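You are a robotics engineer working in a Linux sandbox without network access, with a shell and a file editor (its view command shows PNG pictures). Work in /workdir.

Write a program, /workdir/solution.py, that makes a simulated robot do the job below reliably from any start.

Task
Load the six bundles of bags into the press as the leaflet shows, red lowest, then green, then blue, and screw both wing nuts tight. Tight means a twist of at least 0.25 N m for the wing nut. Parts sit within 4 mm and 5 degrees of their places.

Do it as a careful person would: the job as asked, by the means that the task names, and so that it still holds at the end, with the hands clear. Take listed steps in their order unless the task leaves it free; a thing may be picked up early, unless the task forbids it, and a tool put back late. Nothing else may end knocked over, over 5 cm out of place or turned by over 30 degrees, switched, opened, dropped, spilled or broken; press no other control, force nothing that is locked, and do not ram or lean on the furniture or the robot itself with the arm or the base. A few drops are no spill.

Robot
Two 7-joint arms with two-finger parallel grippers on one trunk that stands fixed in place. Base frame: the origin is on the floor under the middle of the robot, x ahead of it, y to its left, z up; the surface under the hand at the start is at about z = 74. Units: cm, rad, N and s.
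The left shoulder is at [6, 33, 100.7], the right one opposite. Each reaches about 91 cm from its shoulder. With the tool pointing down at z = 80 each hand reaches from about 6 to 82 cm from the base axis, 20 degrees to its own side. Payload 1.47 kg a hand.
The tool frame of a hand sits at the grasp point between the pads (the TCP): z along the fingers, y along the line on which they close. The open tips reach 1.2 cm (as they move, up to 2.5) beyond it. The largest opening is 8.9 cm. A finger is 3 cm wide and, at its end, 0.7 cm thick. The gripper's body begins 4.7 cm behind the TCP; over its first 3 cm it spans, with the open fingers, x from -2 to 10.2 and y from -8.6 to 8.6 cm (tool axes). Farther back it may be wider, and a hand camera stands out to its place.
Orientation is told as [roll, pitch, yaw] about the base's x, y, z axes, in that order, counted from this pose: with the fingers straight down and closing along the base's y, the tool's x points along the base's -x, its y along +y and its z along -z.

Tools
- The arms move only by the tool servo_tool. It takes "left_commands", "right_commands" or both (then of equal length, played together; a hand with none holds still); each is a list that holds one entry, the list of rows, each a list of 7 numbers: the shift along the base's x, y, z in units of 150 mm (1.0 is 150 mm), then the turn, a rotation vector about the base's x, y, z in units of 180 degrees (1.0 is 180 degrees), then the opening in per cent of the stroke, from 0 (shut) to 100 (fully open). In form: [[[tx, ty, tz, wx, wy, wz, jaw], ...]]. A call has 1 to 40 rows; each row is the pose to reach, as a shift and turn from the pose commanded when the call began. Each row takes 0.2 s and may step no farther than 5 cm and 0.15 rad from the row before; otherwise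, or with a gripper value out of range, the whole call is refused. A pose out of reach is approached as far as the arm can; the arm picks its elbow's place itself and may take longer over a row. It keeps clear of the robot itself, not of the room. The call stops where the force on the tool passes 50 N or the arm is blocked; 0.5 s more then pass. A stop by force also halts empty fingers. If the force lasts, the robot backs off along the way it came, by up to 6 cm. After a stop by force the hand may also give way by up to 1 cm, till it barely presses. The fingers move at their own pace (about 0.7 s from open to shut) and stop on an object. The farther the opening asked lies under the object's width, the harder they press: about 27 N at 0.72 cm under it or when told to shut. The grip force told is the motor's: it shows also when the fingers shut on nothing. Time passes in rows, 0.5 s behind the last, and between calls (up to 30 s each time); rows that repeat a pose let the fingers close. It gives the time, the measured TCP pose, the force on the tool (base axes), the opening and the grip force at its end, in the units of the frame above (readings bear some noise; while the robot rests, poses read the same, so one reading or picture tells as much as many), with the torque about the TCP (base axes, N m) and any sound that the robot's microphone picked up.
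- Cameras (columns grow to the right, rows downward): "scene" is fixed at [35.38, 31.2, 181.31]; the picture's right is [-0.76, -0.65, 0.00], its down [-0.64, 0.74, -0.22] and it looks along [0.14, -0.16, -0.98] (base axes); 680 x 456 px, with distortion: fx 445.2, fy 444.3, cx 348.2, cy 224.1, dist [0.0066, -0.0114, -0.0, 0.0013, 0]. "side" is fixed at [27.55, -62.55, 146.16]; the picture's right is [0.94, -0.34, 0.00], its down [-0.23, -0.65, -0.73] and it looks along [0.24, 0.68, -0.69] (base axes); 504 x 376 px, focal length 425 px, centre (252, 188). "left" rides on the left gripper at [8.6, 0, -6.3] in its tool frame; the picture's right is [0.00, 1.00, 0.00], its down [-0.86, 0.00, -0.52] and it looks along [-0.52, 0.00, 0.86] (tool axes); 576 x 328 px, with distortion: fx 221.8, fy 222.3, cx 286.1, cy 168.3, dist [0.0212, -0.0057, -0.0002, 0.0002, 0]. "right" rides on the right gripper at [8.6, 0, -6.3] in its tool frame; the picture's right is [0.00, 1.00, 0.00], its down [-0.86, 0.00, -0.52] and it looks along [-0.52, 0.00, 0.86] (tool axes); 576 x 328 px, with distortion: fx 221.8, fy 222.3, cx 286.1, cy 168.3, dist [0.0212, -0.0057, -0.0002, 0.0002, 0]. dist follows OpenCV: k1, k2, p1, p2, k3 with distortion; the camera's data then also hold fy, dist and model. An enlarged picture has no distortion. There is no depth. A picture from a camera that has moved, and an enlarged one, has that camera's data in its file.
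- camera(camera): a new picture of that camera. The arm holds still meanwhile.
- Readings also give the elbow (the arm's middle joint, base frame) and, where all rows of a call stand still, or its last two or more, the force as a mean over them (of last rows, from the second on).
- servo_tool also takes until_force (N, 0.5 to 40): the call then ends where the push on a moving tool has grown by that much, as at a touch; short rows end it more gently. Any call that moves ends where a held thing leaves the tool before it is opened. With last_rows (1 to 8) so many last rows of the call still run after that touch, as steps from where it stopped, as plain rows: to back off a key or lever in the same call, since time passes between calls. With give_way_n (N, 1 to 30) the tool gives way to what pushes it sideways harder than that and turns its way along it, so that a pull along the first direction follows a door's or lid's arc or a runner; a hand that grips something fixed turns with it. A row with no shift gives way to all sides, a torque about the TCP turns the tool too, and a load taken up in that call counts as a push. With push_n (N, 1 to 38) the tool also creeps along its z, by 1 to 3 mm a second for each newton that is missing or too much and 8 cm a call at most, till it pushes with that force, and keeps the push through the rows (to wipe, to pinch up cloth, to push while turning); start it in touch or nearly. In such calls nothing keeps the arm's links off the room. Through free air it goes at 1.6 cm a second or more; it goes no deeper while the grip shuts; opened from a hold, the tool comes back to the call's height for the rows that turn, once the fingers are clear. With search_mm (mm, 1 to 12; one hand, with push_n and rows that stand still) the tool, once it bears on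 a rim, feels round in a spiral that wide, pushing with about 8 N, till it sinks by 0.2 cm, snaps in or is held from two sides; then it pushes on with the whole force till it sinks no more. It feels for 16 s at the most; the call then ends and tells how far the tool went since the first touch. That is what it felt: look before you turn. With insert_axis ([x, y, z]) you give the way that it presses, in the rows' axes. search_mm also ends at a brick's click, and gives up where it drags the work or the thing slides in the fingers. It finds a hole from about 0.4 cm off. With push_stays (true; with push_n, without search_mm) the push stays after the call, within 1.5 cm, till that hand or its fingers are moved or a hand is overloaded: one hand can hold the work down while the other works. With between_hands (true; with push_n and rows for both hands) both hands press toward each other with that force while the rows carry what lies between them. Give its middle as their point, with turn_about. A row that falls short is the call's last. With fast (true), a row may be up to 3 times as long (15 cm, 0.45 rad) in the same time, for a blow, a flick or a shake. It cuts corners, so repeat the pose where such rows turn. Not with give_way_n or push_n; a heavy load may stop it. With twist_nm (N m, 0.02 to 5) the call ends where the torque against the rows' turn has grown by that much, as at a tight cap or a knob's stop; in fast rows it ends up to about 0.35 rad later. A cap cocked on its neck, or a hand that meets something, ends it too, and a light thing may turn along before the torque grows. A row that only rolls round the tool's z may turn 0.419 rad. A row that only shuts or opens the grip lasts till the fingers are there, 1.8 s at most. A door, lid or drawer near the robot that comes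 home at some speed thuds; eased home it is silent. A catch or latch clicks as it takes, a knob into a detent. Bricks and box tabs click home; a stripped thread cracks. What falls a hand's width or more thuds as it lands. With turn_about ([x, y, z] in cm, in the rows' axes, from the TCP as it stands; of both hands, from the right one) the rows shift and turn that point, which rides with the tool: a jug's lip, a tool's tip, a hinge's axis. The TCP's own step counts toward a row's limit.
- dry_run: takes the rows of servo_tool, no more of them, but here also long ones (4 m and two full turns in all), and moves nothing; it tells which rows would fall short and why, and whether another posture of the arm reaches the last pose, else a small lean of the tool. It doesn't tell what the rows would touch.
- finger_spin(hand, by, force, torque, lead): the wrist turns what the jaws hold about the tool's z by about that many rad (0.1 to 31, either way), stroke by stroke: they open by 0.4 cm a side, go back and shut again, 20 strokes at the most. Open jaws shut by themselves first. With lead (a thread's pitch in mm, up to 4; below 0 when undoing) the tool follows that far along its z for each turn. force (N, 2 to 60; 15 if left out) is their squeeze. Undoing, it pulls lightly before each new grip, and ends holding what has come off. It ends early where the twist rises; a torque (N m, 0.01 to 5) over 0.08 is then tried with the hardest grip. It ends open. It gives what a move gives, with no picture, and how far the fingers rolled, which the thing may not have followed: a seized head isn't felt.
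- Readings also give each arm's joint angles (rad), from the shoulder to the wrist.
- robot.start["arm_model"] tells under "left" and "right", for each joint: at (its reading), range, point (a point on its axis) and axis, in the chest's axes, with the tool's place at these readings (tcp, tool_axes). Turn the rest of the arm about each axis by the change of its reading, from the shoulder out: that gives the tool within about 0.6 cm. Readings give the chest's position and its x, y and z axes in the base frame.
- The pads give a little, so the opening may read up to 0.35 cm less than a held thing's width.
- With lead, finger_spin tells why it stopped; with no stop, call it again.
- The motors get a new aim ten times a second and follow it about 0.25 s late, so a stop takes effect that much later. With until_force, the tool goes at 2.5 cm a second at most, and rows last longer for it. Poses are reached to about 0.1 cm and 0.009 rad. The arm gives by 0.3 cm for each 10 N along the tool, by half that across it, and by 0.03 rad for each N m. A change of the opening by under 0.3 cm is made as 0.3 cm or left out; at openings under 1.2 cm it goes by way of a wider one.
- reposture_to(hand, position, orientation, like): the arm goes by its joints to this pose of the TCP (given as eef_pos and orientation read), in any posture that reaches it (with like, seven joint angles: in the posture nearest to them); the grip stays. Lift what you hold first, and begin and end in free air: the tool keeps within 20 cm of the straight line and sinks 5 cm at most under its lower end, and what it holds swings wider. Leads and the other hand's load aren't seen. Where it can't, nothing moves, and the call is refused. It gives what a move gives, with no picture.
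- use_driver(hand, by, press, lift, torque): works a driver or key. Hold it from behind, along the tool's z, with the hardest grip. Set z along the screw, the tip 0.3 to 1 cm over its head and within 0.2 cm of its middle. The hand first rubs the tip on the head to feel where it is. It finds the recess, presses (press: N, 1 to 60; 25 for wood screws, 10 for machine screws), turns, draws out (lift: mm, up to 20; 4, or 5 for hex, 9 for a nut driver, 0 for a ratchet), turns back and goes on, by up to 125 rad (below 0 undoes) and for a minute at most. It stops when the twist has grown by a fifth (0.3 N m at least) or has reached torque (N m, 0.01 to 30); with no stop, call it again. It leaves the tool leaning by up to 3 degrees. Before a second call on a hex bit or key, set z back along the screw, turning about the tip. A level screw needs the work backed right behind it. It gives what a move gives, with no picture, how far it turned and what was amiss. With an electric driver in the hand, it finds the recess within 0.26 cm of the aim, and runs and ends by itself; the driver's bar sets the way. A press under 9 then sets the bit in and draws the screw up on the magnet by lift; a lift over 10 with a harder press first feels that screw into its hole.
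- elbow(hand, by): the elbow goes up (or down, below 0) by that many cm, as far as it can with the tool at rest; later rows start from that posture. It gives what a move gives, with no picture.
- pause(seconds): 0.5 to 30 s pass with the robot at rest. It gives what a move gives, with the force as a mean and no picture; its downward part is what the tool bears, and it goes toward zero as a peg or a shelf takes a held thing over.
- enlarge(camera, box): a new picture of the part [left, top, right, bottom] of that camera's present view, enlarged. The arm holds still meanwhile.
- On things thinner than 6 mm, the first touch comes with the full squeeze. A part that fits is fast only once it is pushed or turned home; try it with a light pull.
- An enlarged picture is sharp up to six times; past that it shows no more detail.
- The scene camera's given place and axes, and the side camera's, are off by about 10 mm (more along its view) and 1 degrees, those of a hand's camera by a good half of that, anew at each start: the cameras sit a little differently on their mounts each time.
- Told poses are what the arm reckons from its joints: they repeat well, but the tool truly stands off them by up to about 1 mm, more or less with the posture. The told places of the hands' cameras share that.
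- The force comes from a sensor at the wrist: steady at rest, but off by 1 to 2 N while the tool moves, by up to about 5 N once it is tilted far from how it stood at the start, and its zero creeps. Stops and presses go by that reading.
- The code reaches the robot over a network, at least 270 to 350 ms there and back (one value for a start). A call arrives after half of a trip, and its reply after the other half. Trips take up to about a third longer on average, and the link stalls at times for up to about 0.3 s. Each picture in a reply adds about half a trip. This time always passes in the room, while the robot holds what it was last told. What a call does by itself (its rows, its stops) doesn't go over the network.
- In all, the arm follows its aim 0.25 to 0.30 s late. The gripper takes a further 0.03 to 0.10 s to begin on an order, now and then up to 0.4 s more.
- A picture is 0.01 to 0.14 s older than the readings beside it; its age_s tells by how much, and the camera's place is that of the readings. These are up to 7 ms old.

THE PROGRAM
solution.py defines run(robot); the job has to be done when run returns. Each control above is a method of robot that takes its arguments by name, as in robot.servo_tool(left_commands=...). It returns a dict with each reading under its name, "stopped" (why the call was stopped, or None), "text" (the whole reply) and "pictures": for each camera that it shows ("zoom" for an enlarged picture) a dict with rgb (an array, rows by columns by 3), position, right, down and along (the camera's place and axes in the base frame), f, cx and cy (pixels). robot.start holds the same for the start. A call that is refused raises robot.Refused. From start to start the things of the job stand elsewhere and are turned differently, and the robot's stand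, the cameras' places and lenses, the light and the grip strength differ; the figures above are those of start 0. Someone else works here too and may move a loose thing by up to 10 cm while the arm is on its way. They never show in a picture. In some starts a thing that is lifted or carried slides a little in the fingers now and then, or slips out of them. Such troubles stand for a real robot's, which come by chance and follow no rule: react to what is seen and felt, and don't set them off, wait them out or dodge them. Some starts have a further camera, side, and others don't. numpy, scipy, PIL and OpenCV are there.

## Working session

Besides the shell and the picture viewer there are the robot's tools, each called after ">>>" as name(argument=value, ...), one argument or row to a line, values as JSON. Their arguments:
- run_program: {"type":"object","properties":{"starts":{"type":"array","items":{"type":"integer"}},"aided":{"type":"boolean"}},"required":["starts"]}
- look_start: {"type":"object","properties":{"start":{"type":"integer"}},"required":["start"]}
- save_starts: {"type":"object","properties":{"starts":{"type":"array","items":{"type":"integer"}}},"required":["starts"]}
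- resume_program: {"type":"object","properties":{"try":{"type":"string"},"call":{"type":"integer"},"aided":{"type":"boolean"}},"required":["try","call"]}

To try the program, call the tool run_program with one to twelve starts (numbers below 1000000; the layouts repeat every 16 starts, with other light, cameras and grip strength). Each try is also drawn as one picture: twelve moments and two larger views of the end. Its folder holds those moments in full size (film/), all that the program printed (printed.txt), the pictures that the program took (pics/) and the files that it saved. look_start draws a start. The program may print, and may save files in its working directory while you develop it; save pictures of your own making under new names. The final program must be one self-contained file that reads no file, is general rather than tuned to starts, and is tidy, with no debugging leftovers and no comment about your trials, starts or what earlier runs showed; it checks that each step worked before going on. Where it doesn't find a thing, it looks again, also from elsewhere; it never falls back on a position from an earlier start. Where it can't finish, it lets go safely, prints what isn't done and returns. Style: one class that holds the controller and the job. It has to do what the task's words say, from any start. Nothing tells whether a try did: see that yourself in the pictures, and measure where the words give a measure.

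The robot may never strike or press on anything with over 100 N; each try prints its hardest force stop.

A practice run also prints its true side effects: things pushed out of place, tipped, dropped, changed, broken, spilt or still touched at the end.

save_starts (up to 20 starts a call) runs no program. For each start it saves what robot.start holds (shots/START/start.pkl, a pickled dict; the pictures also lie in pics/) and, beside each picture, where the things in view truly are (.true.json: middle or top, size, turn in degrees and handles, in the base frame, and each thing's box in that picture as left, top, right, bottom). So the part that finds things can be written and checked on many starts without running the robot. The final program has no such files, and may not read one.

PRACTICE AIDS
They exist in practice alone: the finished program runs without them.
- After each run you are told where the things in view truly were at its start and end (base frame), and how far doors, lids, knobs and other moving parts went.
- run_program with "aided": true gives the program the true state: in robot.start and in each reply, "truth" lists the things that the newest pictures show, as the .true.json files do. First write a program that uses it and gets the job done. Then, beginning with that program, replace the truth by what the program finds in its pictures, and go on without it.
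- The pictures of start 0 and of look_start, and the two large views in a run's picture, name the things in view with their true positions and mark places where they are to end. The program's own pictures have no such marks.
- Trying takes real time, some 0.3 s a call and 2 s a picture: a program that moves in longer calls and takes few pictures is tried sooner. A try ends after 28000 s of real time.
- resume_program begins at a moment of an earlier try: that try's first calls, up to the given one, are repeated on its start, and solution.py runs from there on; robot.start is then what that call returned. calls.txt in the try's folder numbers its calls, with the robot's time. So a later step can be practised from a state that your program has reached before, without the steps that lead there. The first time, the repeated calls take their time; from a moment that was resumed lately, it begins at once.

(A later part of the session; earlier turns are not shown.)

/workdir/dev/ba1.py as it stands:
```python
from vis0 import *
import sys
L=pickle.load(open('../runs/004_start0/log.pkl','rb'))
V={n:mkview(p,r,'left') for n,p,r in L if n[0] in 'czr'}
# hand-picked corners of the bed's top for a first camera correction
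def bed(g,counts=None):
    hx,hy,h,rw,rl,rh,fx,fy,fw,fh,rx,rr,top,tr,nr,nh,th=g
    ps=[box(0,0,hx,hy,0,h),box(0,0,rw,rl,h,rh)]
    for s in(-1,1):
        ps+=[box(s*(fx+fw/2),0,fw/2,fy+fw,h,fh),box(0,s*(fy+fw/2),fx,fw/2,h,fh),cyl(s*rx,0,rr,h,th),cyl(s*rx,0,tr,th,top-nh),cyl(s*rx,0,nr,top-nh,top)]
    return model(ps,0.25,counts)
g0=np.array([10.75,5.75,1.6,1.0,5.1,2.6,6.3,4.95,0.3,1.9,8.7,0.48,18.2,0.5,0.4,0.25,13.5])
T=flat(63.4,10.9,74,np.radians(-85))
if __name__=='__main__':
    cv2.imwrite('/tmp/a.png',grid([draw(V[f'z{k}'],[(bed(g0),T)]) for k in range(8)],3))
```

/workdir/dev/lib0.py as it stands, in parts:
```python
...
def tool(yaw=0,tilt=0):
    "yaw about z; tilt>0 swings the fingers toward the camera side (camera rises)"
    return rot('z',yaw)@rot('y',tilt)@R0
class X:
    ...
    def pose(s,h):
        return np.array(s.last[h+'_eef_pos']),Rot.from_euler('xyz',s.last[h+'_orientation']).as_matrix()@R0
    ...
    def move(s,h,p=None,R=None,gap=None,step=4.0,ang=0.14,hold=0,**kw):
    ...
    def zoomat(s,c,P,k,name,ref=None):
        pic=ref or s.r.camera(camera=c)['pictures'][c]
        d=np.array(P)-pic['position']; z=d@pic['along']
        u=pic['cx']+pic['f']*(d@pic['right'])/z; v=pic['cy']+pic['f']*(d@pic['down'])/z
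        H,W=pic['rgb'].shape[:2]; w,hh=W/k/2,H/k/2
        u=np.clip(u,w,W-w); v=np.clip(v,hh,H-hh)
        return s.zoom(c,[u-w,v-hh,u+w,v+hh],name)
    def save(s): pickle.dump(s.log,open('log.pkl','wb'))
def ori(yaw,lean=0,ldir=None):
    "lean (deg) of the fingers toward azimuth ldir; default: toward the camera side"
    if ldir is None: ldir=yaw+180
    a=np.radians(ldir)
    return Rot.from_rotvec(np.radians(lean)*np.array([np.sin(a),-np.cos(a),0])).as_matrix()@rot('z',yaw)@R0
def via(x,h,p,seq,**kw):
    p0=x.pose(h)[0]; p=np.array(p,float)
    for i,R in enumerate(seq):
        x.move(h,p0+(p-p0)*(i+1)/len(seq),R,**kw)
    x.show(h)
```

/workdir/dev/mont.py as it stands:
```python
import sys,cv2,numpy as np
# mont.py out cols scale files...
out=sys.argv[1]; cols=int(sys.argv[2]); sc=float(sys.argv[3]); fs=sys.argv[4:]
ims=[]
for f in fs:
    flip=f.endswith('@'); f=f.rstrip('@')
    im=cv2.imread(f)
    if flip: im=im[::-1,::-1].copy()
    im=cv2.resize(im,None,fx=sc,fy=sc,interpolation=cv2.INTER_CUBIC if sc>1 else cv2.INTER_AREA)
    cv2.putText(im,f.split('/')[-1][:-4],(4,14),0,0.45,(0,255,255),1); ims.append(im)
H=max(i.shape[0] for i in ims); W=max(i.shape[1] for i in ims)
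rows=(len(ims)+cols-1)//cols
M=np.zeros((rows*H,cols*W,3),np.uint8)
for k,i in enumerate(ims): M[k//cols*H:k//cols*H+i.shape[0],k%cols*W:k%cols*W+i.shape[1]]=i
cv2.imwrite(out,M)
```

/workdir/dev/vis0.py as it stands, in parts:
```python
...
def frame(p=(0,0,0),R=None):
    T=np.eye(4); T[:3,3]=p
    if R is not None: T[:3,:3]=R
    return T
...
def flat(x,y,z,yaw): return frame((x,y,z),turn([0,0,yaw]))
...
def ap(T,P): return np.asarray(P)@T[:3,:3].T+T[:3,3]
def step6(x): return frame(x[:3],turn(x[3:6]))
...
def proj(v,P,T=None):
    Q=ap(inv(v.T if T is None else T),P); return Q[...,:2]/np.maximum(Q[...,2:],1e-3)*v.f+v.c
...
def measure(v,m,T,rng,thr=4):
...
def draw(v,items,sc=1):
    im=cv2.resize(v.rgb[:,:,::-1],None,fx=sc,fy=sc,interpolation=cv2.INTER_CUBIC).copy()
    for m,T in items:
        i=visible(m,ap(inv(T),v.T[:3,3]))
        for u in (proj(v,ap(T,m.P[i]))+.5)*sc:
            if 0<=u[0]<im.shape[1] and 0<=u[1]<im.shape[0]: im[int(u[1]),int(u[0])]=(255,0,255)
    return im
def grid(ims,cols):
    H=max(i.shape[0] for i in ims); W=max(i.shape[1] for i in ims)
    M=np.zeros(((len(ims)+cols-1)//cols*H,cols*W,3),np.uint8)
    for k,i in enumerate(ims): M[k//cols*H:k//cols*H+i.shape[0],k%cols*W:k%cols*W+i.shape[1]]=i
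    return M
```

View /tmp/a.png

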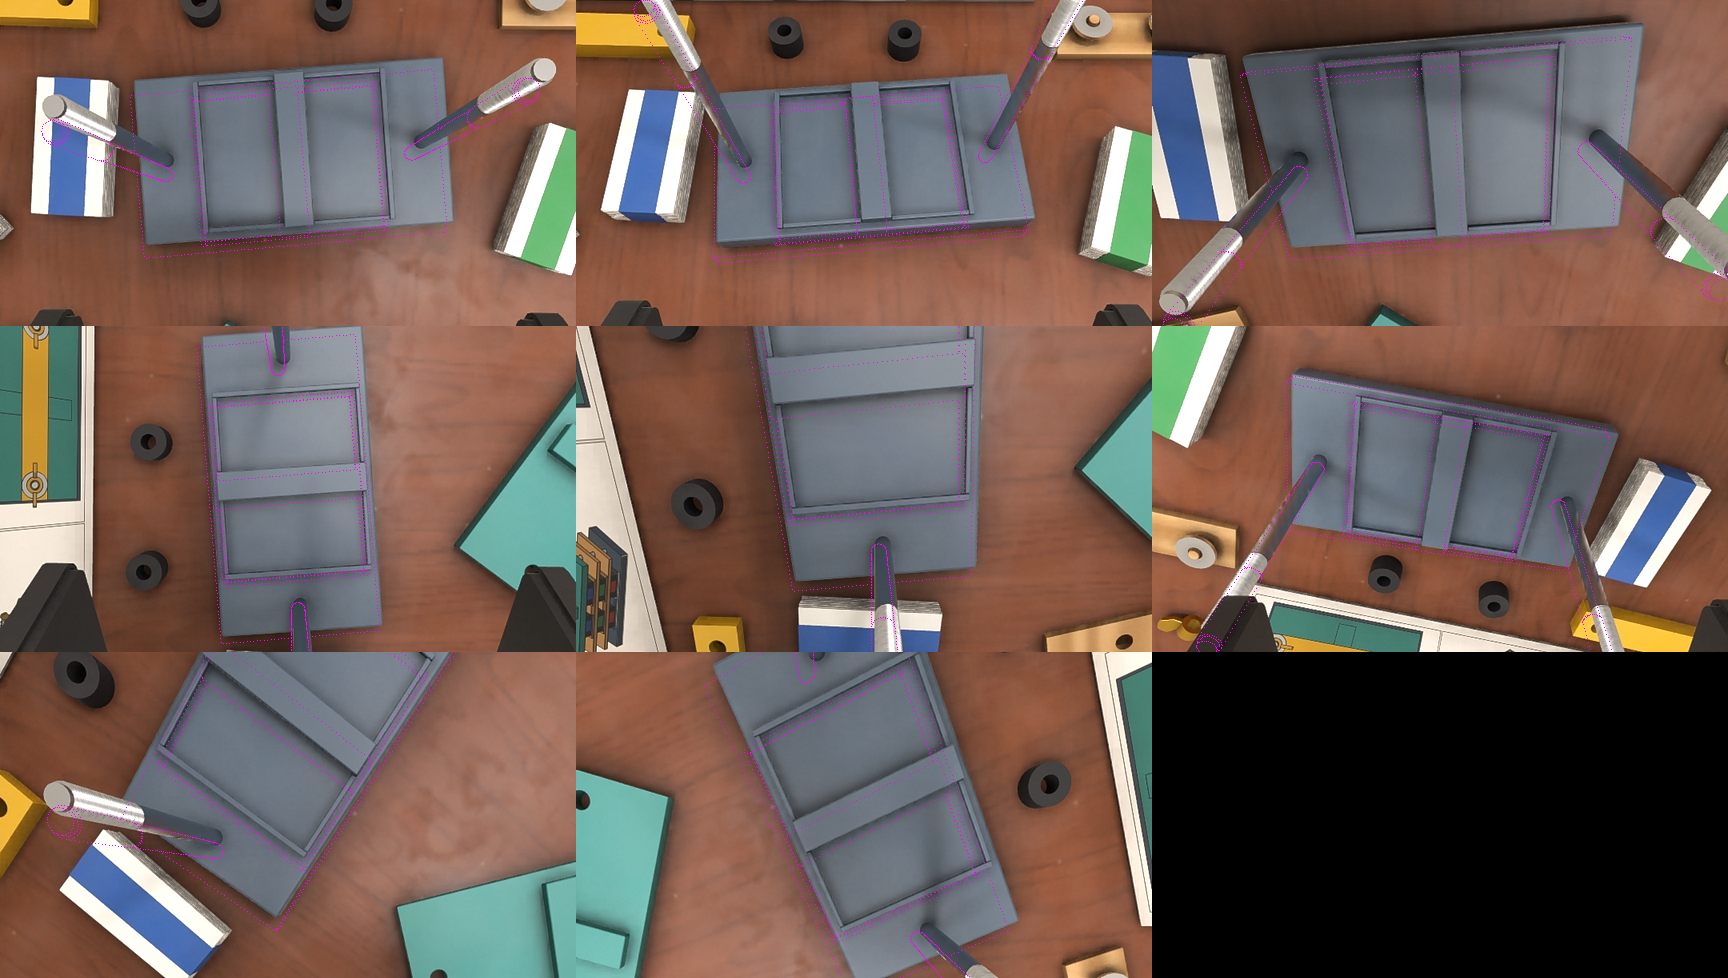

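```bash
cd /workdir/dev; cat > ba2.py <<'EOF'
from ba1 import *
MOUNT=frame((8.6,0,-6.3),Rot.from_matrix(np.array([[0,1,0],[-0.856,0,-0.517],[-0.517,0,0.856]]).T).as_matrix())
def gn(fun,x,scale,prior=None):
    r=fun(x); J=np.array([(fun(x+1e-4*np.eye(len(x))[k])-r)/1e-4 for k in range(len(x))]).T
    dx=np.zeros(len(x))
    for _ in range(6):
        e=r+J@dx; w=1/(1+(e/scale)**2)**2
        H=J.T@(J*w[:,None])+np.diag(1/prior**2); dx=-np.linalg.solve(H,J.T@(w*r)+x/prior**2)
    return x+dx,e
def joint(names,mode,x,rngs,free_g,free_v):
    base=lambda n:V[n].told if mode=='A' else V[n].tool@MOUNT
    m0=bed(g0); ng=len(g0)
    def state(x):
        return flat(63.4+x[6],10.9+x[7],74+x[8],np.radians(-85)+x[9]),bed(g0+x[10:10+ng],m0.counts),{n:base(n)@step6(x[:6])@step6(x[10+ng+6*int(n[1]):][:6]) for n in names}
    prior=np.r_[[1]*3,[.03]*3,1,1,1,.1,[free_g]*ng,np.tile([free_v]*3+[free_v/30]*3,8)]
    for rng in rngs:
        T,m,C=state(x); obs={}
        for n in names:
            V[n].T=C[n]; k=V[n].f[0]/485
            obs[n]=measure(V[n],m,T,rng*max(1,k*.7))
        def fun(x):
            T,m,C=state(x); W=ap(T,m.P)
            return np.concatenate([((proj(V[n],W[i],C[n])-uv)*nn).sum(1)*w/max(1,V[n].f[0]/700) for n,(i,uv,nn,w) in obs.items() if len(i)])
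        x,e=gn(fun,x,max(0.7,rng/2),prior)
        print(rng,len(e),np.median(np.abs(e[e!=0])).round(3),x[:10])
    T,m,C=state(x)
    for n in names: V[n].T=C[n]
    return x,T,m
if __name__=='__main__':
    x=np.zeros(10+len(g0)+48); x[:3]=[-.2,.9,0]
    zs=[f'z{k}' for k in range(8)]; al=zs+[n for n in V if n[0]=='r']
    x,T,m=joint(zs,'A',x,[10,10,8,6,6],1e-4,1e-4)
    x,T,m=joint(zs,'A',x,[6,5,4,4,3,3],.1,1e-4)
    print(g0+x[10:10+len(g0)])
    x1=x.copy()
    for mode in 'BA':
        x,T,m=joint(al,mode,x1,[4,3,3,2],.1,1e-4); print(g0+x[10:10+len(g0)])
        x,T,m=joint(al,mode,x,[3,2,2,2],.1,.02); print(g0+x[10:10+len(g0)]); print(x[10+len(g0):].reshape(8,6)*[1,1,1,100,100,100])
    np.save('x.npy',x)
    cv2.imwrite('/tmp/a.png',grid([draw(V[k],[(m,T)],1.5) for k in ['z0','z1','z5','z4','r0_0','r1_0']],2))
EOF
time python3 ba2.py
```

```text
10 9249 1.221 [-0.177  0.538  0.317 -0.005 -0.006 -0.005  0.127  0.082  0.11  -0.007]
10 9148 1.107 [-0.2    0.458  0.34  -0.006 -0.006 -0.005  0.149  0.084  0.163 -0.008]
8 9088 0.937 [-0.205  0.444  0.339 -0.006 -0.006 -0.006  0.15   0.083  0.206 -0.008]
6 9084 0.822 [-0.199  0.43   0.338 -0.007 -0.006 -0.006  0.147  0.078  0.229 -0.008]
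6 9076 0.806 [-0.192  0.415  0.336 -0.007 -0.006 -0.006  0.147  0.078  0.235 -0.008]
6 9076 0.468 [-0.231  0.468  0.335 -0.006 -0.005 -0.007  0.146  0.087  0.234 -0.008]
5 9311 0.438 [-0.239  0.476  0.325 -0.006 -0.005 -0.007  0.15   0.089  0.233 -0.008]
4 9267 0.374 [-0.223  0.485  0.309 -0.005 -0.005 -0.007  0.15   0.081  0.231 -0.008]
4 9282 0.361 [-0.217  0.488  0.307 -0.005 -0.005 -0.007  0.148  0.081  0.244 -0.007]
3 9237 0.349 [-0.215  0.492  0.308 -0.005 -0.005 -0.007  0.146  0.081  0.253 -0.008]
3 9277 0.349 [-0.215  0.492  0.308 -0.005 -0.005 -0.007  0.145  0.08   0.254 -0.008]
[10.693  5.708  1.694  0.957  5.149  2.62   6.336  5.019  0.004  1.754  8.797  0.491 17.967  0.493  0.394  0.045 13.023]
4 12236 0.527 [-0.207  0.476  0.314 -0.005 -0.006 -0.005  0.066  0.037  0.331 -0.009]
3 12361 0.408 [-0.202  0.461  0.306 -0.006 -0.006 -0.005  0.038  0.032  0.387 -0.009]
3 12286 0.383 [-0.206  0.435  0.294 -0.006 -0.006 -0.005  0.034  0.03   0.406 -0.009]
2 9665 0.376 [-0.225  0.435  0.282 -0.006 -0.005 -0.004  0.031  0.029  0.394 -0.01 ]
[10.683  5.706  1.594  0.955  5.14   2.528  6.333  4.97   0.035  1.9    8.79   0.492 17.828  0.49   0.401  0.019 12.89 ]
3 12241 0.279 [-0.216  0.418  0.207 -0.007 -0.006 -0.006  0.045  0.021  0.318 -0.008]
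2 12270 0.216 [-0.215  0.418  0.2   -0.007 -0.006 -0.006  0.041  0.018  0.289 -0.008]
2 12351 0.22 [-0.215  0.419  0.19  -0.008 -0.006 -0.006  0.036  0.016  0.28  -0.007]
2 12268 0.218 [-0.214  0.42   0.192 -0.008 -0.006 -0.006  0.035  0.016  0.267 -0.007]
[10.721  5.72   1.707  0.961  5.154  2.531  6.359  4.989  0.003  1.689  8.82   0.497 17.976  0.5    0.401  0.001 13.036]
[[-0.     0.028  0.01   0.053  0.033 -0.063]
 [ 0.044 -0.009  0.034  0.023  0.015 -0.024]
 [-0.033 -0.04   0.007 -0.019  0.018 -0.173]
 [-0.021 -0.026 -0.031  0.09   0.011 -0.142]
 [ 0.045 -0.001  0.029 -0.046 -0.012 -0.087]
 [ 0.015  0.001 -0.011  0.005 -0.032  0.062]
 [-0.043  0.022 -0.052 -0.117 -0.014  0.254]
 [-0.008  0.024  0.014  0.009 -0.02   0.173]]
4 12231 0.354 [-0.215  0.467  0.315 -0.006 -0.005 -0.007  0.144  0.083  0.252 -0.007]
3 12278 0.339 [-0.216  0.465  0.316 -0.006 -0.005 -0.007  0.144  0.083  0.255 -0.007]
3 12275 0.336 [-0.216  0.464  0.316 -0.006 -0.005 -0.007  0.144  0.083  0.256 -0.007]
2 12274 0.306 [-0.215  0.462  0.318 -0.006 -0.005 -0.007  0.144  0.082  0.239 -0.008]
[10.704  5.71   1.692  0.953  5.149  2.629  6.343  5.003  0.005  1.71   8.793  0.495 17.965  0.497  0.399  0.005 13.033]
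3 12270 0.241 [-0.228  0.449  0.252 -0.007 -0.005 -0.007  0.165  0.081  0.21  -0.008]
2 12191 0.204 [-0.222  0.45   0.256 -0.007 -0.005 -0.007  0.161  0.08   0.232 -0.007]
2 9583 0.197 [-0.226  0.455  0.275 -0.006 -0.005 -0.007  0.158  0.079  0.259 -0.007]
2 12248 0.24 [-0.225  0.452  0.262 -0.007 -0.005 -0.007  0.162  0.08   0.231 -0.007]
[10.73   5.722  1.677  0.953  5.168  2.516  6.349  5.005  0.019  1.744  8.816  0.496 17.984  0.499  0.401  0.001 13.04 ]
[[ 0.005  0.005 -0.003  0.047 -0.007 -0.018]
 [-0.003  0.007 -0.003  0.042 -0.036 -0.013]
 [ 0.015 -0.015  0.014 -0.029  0.053 -0.001]
 [-0.004 -0.018 -0.019 -0.001 -0.064 -0.012]
 [-0.002  0.006 -0.004 -0.015 -0.033 -0.046]
 [ 0.004  0.002  0.002  0.014 -0.     0.055]
 [-0.016  0.014  0.019 -0.063  0.005 -0.013]
 [-0.001 -0.002 -0.005  0.004  0.081  0.047]]
real	0m12.036s
user	0m15.127s
sys	0m0.248s
```

View /tmp/a.png

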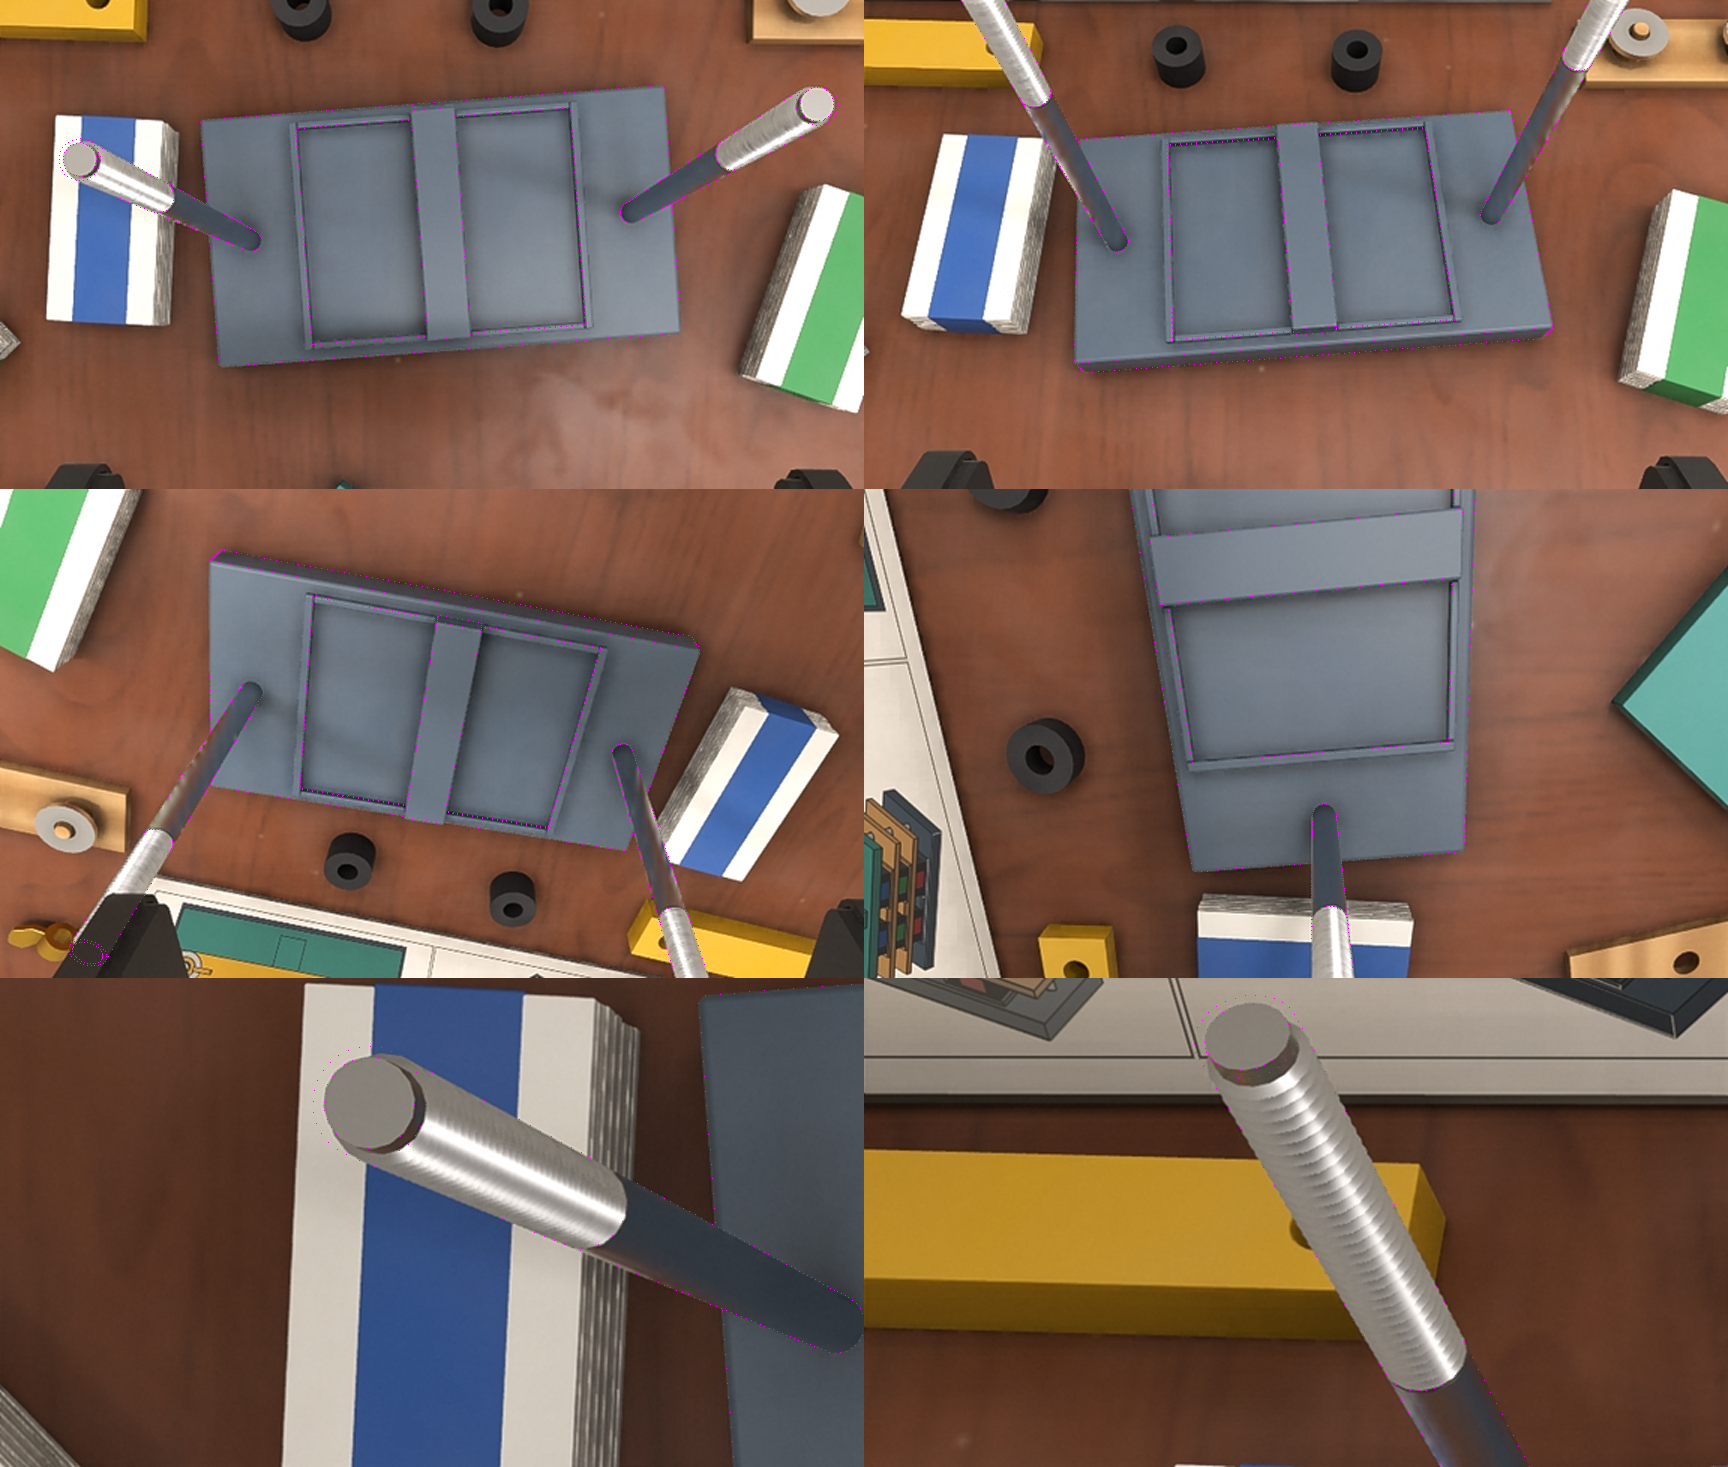

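```bash
cd /workdir; cat >> dev/lib0.py <<'EOF'
def aim(x,h,P,yaw,lean,dist,name,zooms):
    R=ori(yaw,lean); a=R@np.array([-.517,0,.856]); C=np.array(P)-a*dist
    p=C-R@np.array([8.6,0,-6.3])
    y0=getattr(x,'yaw',{}).get(h,yaw); x.yaw={**getattr(x,'yaw',{}),h:yaw}
    n=int(abs(yaw-y0)//100)+1
    q=x.pose(h)[0]
    if np.linalg.norm((q-p)[:2])>12 and min(q[2],p[2])<97:
        x.move(h,[q[0],q[1],max(q[2],98)])
        via(x,h,[p[0],p[1],max(p[2],98)],[ori(y0+(yaw-y0)*(i+1)/n,lean) for i in range(n)]); n=1; y0=yaw
    via(x,h,p,[ori(y0+(yaw-y0)*(i+1)/n,lean) for i in range(n)])
    ref=dict(position=C,right=R[:,1],down=R@np.array([-.856,0,-.517]),along=a,f=221.8,cx=286,cy=168,rgb=np.zeros((328,576)))
    for j,(Q,k) in enumerate(zooms): x.zoomat(h,Q,k,f'{name}_{j}',ref)
EOF
cat > dev/e3.py <<'EOF'
def run(robot):
    x=X(robot)
    via(x,'right',[25,-45,105],[ori(-60),ori(-120)])
    via(x,'left',[45,20,105],[ori(90),ori(180)])
    B=np.array([63.9,15.6,76.]); r1=(62.8,6.8,91); r2=(65,24.4,91)
    for k,(yaw,lean,d) in enumerate([(180,31,35),(180,55,36),(180,0,36),(90,10,38),(20,5,38),(130,15,36),(250,15,38)]):
        aim(x,'left',B,yaw,lean,d,f'bed{k}',[(B,2.2),(B+[-4,-5,0],6)]+([(r1,6),(r2,6)] if k<2 else []))
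    def part(name,P,views,zs):
        for k,(yaw,lean,d) in enumerate(views):
            aim(x,'left',P,yaw,lean,d,f'{name}{k}',[(np.array(P)+o,z) for o,z in zs])
    part('nut',[51.7,2.5,74.9],[(180,31,20),(180,0,22),(130,0,22),(90,-10,24),(40,-10,24)],[(0,6)])
    part('wash',[73.1,0,75.9],[(160,31,32),(160,50,32),(170,75,36)],[(0,6)])
    part('buf',[74.9,22.1,75],[(180,31,32),(180,50,34)],[(0,6)])
    part('beam',[75,39.8,75],[(180,31,25),(180,55,28)],[(0,2.2),(np.array([.7,-8.8,0]),6)])
    part('bun',[62.5,40.3,75],[(180,31,22),(180,60,26)],[(0,3)])
    part('board',[41.9,43,75],[(180,31,24),(180,0,26),(240,0,26)],[(0,1.5),(np.array([-7,3,0]),5),(np.array([0,-2,0]),5)])
    part('top',[45.5,20.6,75],[(180,31,24),(180,0,26),(120,0,26)],[(0,1.7),(np.array([-4,-7,0]),5)])
    x.save()
EOF
cat dev/lib0.py dev/e3.py > solution.py
```

```text
(no output)
```

>>> run_program(
  starts=[2],
)

```text
start 2: the program ran to its end; ended at 127 s after 95 calls; force stops 0; side effects: none; picture: runs/005_start2/film.png
truly, at the start (base frame, cm): press bed middle [63.9, 15.6, 83.1], turned -97.0 degrees; red banded bundle middle [65.4, 51.2, 75.1], turned -68.0 degrees; red banded bundle middle [88.3, -29.7, 75.1], turned -41.0 degrees; press board middle [41.9, 45.0, 74.8], turned 170.0 degrees; green banded bundle middle [59.5, -7.0, 75.1], turned -73.0 degrees; green banded bundle middle [62.5, 40.3, 75.1], turned 135.0 degrees; press board middle [41.7, -14.2, 74.8], turned 129.0 degrees; blue banded bundle middle [64.5, 31.2, 75.1], turned -90.0 degrees; blue banded bundle middle [62.8, -21.2, 75.1], turned -6.0 degrees; top board middle [45.5, 20.6, 75.1], turned -119.0 degrees; press beam middle [75.0, 39.8, 74.8], turned -85.0 degrees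; rubber buffer middle [74.9, 22.1, 74.9], turned 128.0 degrees; rubber buffer middle [75.9, 7.3, 74.9], turned 25.0 degrees; washer middle [73.1, 0.0, 75.9], turned -87.0 degrees; washer middle [73.4, -6.0, 75.9], turned -87.0 degrees; wing nut middle [51.7, 2.5, 74.9], turned -51.0 degrees
truly, at the end (base frame, cm): press bed middle [63.9, 15.6, 83.1], turned -97.0 degrees; red banded bundle middle [65.4, 51.2, 75.1], turned -68.0 degrees; red banded bundle middle [88.3, -29.7, 75.1], turned -41.0 degrees; press board middle [41.9, 45.0, 74.8], turned 170.0 degrees; green banded bundle middle [59.5, -7.0, 75.1], turned -73.0 degrees; green banded bundle middle [62.5, 40.3, 75.1], turned 135.0 degrees; press board middle [41.7, -14.2, 74.8], turned 129.0 degrees; blue banded bundle middle [64.5, 31.2, 75.1], turned -90.0 degrees; blue banded bundle middle [62.8, -21.2, 75.1], turned -6.0 degrees; top board middle [45.5, 20.6, 75.1], turned -119.0 degrees; press beam middle [75.0, 39.8, 74.8], turned -85.0 degrees; rubber buffer middle [74.9, 22.1, 74.9], turned 128.0 degrees; rubber buffer middle [75.9, 7.3, 74.9], turned 25.0 degrees; washer middle [73.1, 0.0, 75.9], turned -87.0 degrees; washer middle [73.4, -6.0, 75.9], turned -87.0 degrees; wing nut middle [51.7, 2.5, 74.9], turned -51.0 degrees
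.02] gap 8.87 0.1 q [0.766, 0.375, -0.637, 1.847, 0.244, 0.463, 0.037] None
 t 80.0 [63.21, 22.11, 96.57] [-0.009, 0.874, 3.14] F [0.1, 0.4, -0.1] T [0.05, 0.0, -0.02] gap 8.87 0.0 q [1.459, 0.264, -1.283, 2.402, -0.091, -0.188, 0.4] None
 t 83.5 [70.93, 39.62, 98.03] [0.01, 0.541, -3.14] F [-0.3, -0.4, 0.1] T [0.09, -0.02, 0.02] gap 8.87 0.0 q [0.384, 0.326, -0.539, 1.845, 0.461, 0.511, -0.436] None
 t 85.6 [71.03, 39.97, 90.27] [-0.005, 0.544, 3.14] F [0.1, 0.2, 0.2] T [0.02, 0.03, -0.02] gap 8.87 0.0 q [0.297, 0.438, -0.419, 1.909, 0.609, 0.333, -0.569] None
 t 89.5 [63.86, 39.86, 89.86] [0.004, 0.954, -3.138] F [0.2, 0.4, 0.3] T [0.03, 0.07, -0.04] gap 8.87 0.0 q [-0.929, 0.442, 0.862, 2.447, 0.183, -0.564, -0.49] None
 t 92.1 [58.43, 40.31, 87.17] [0.002, 0.545, -3.135] F [0.1, 0.0, -0.1] T [0.05, 0.01, -0.01] gap 8.87 0.0 q [-0.565, 0.134, 0.45, 2.443, 0.269, 0.038, -0.396] None
 t 95.6 [54.05, 40.39, 87.26] [-0.047, 0.827, 3.103] F [0.2, 0.1, 0.1] T [0.05, 0.04, 0.0] gap 8.87 0.0 q [-1.454, 0.428, 1.393, 2.723, 0.463, -0.571, -0.789] stopped in row 4 (left hand): the arm was blocked (forearm on something outside); the commanded pose is now the measured one
 t 100.7 [37.9, 42.92, 98.15] [-0.004, 0.543, 3.138] F [0.0, 0.2, 0.1] T [0.02, 0.01, -0.01] gap 8.87 0.2 q [-3.056, 0.991, 2.635, 2.885, -0.414, 0.679, -0.068] None
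 t 102.2 [37.74, 43.0, 89.1] [-0.004, 0.541, 3.14] F [0.1, 0.0, -0.3] T [0.05, -0.01, 0.01] gap 8.87 0.2 q [-3.058, 0.766, 2.417, 3.04, -0.663, 0.302, -0.005] None
 t 105.7 [46.86, 42.97, 91.01] [0.0, -0.004, -3.138] F [-0.2, 0.0, 0.3] T [0.0, -0.03, 0.0] gap 8.87 0.0 q [-2.36, 0.166, 2.145, 2.309, -0.173, 0.934, -0.101] None
 t 110.7 [44.22, 47.2, 90.93] [-0.002, 0.005, -2.098] F [-0.3, -0.1, -0.1] T [0.01, -0.05, 0.0] gap 8.87 0.1 q [-2.588, 0.211, 2.26, 2.36, -0.211, 0.925, 0.855] None
 t 116.5 [41.47, 20.58, 98.03] [0.007, 0.539, -3.135] F [0.2, -0.1, 0.2] T [0.06, 0.05, 0.0] gap 8.87 0.0 q [-2.307, 0.719, 2.74, 2.737, -0.787, 0.719, 0.979] None
 t 118.0 [41.41, 20.62, 89.14] [-0.005, 0.54, 3.136] F [0.4, -0.1, 0.3] T [0.05, 0.06, 0.0] gap 8.87 0.0 q [-2.356, 0.483, 2.644, 2.838, -1.11, 0.412, 1.246] None
 t 121.6 [50.29, 20.68, 90.96] [0.002, 0.0, -3.134] F [-0.1, -0.2, -0.3] T [0.02, -0.02, 0.0] gap 8.87 0.1 q [-1.834, -0.068, 2.093, 2.175, 0.075, 0.934, 0.222] None
 t 126.0 [47.97, 16.31, 90.92] [0.0, 0.003, 2.089] F [-0.4, -0.2, 0.0] T [0.02, -0.07, 0.0] gap 8.87 0.0 q [-1.709, -0.014, 2.084, 2.208, 0.017, 0.925, -0.688] None
```

```bash
cd /workdir/runs/005_start2; python3 ../../dev/mont.py /tmp/a.png 3 1 nut?_0.png wash?_0.png buf1_0.png board1_1.png board2_2.png bed1_1.png
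```

```text
(no output)
```

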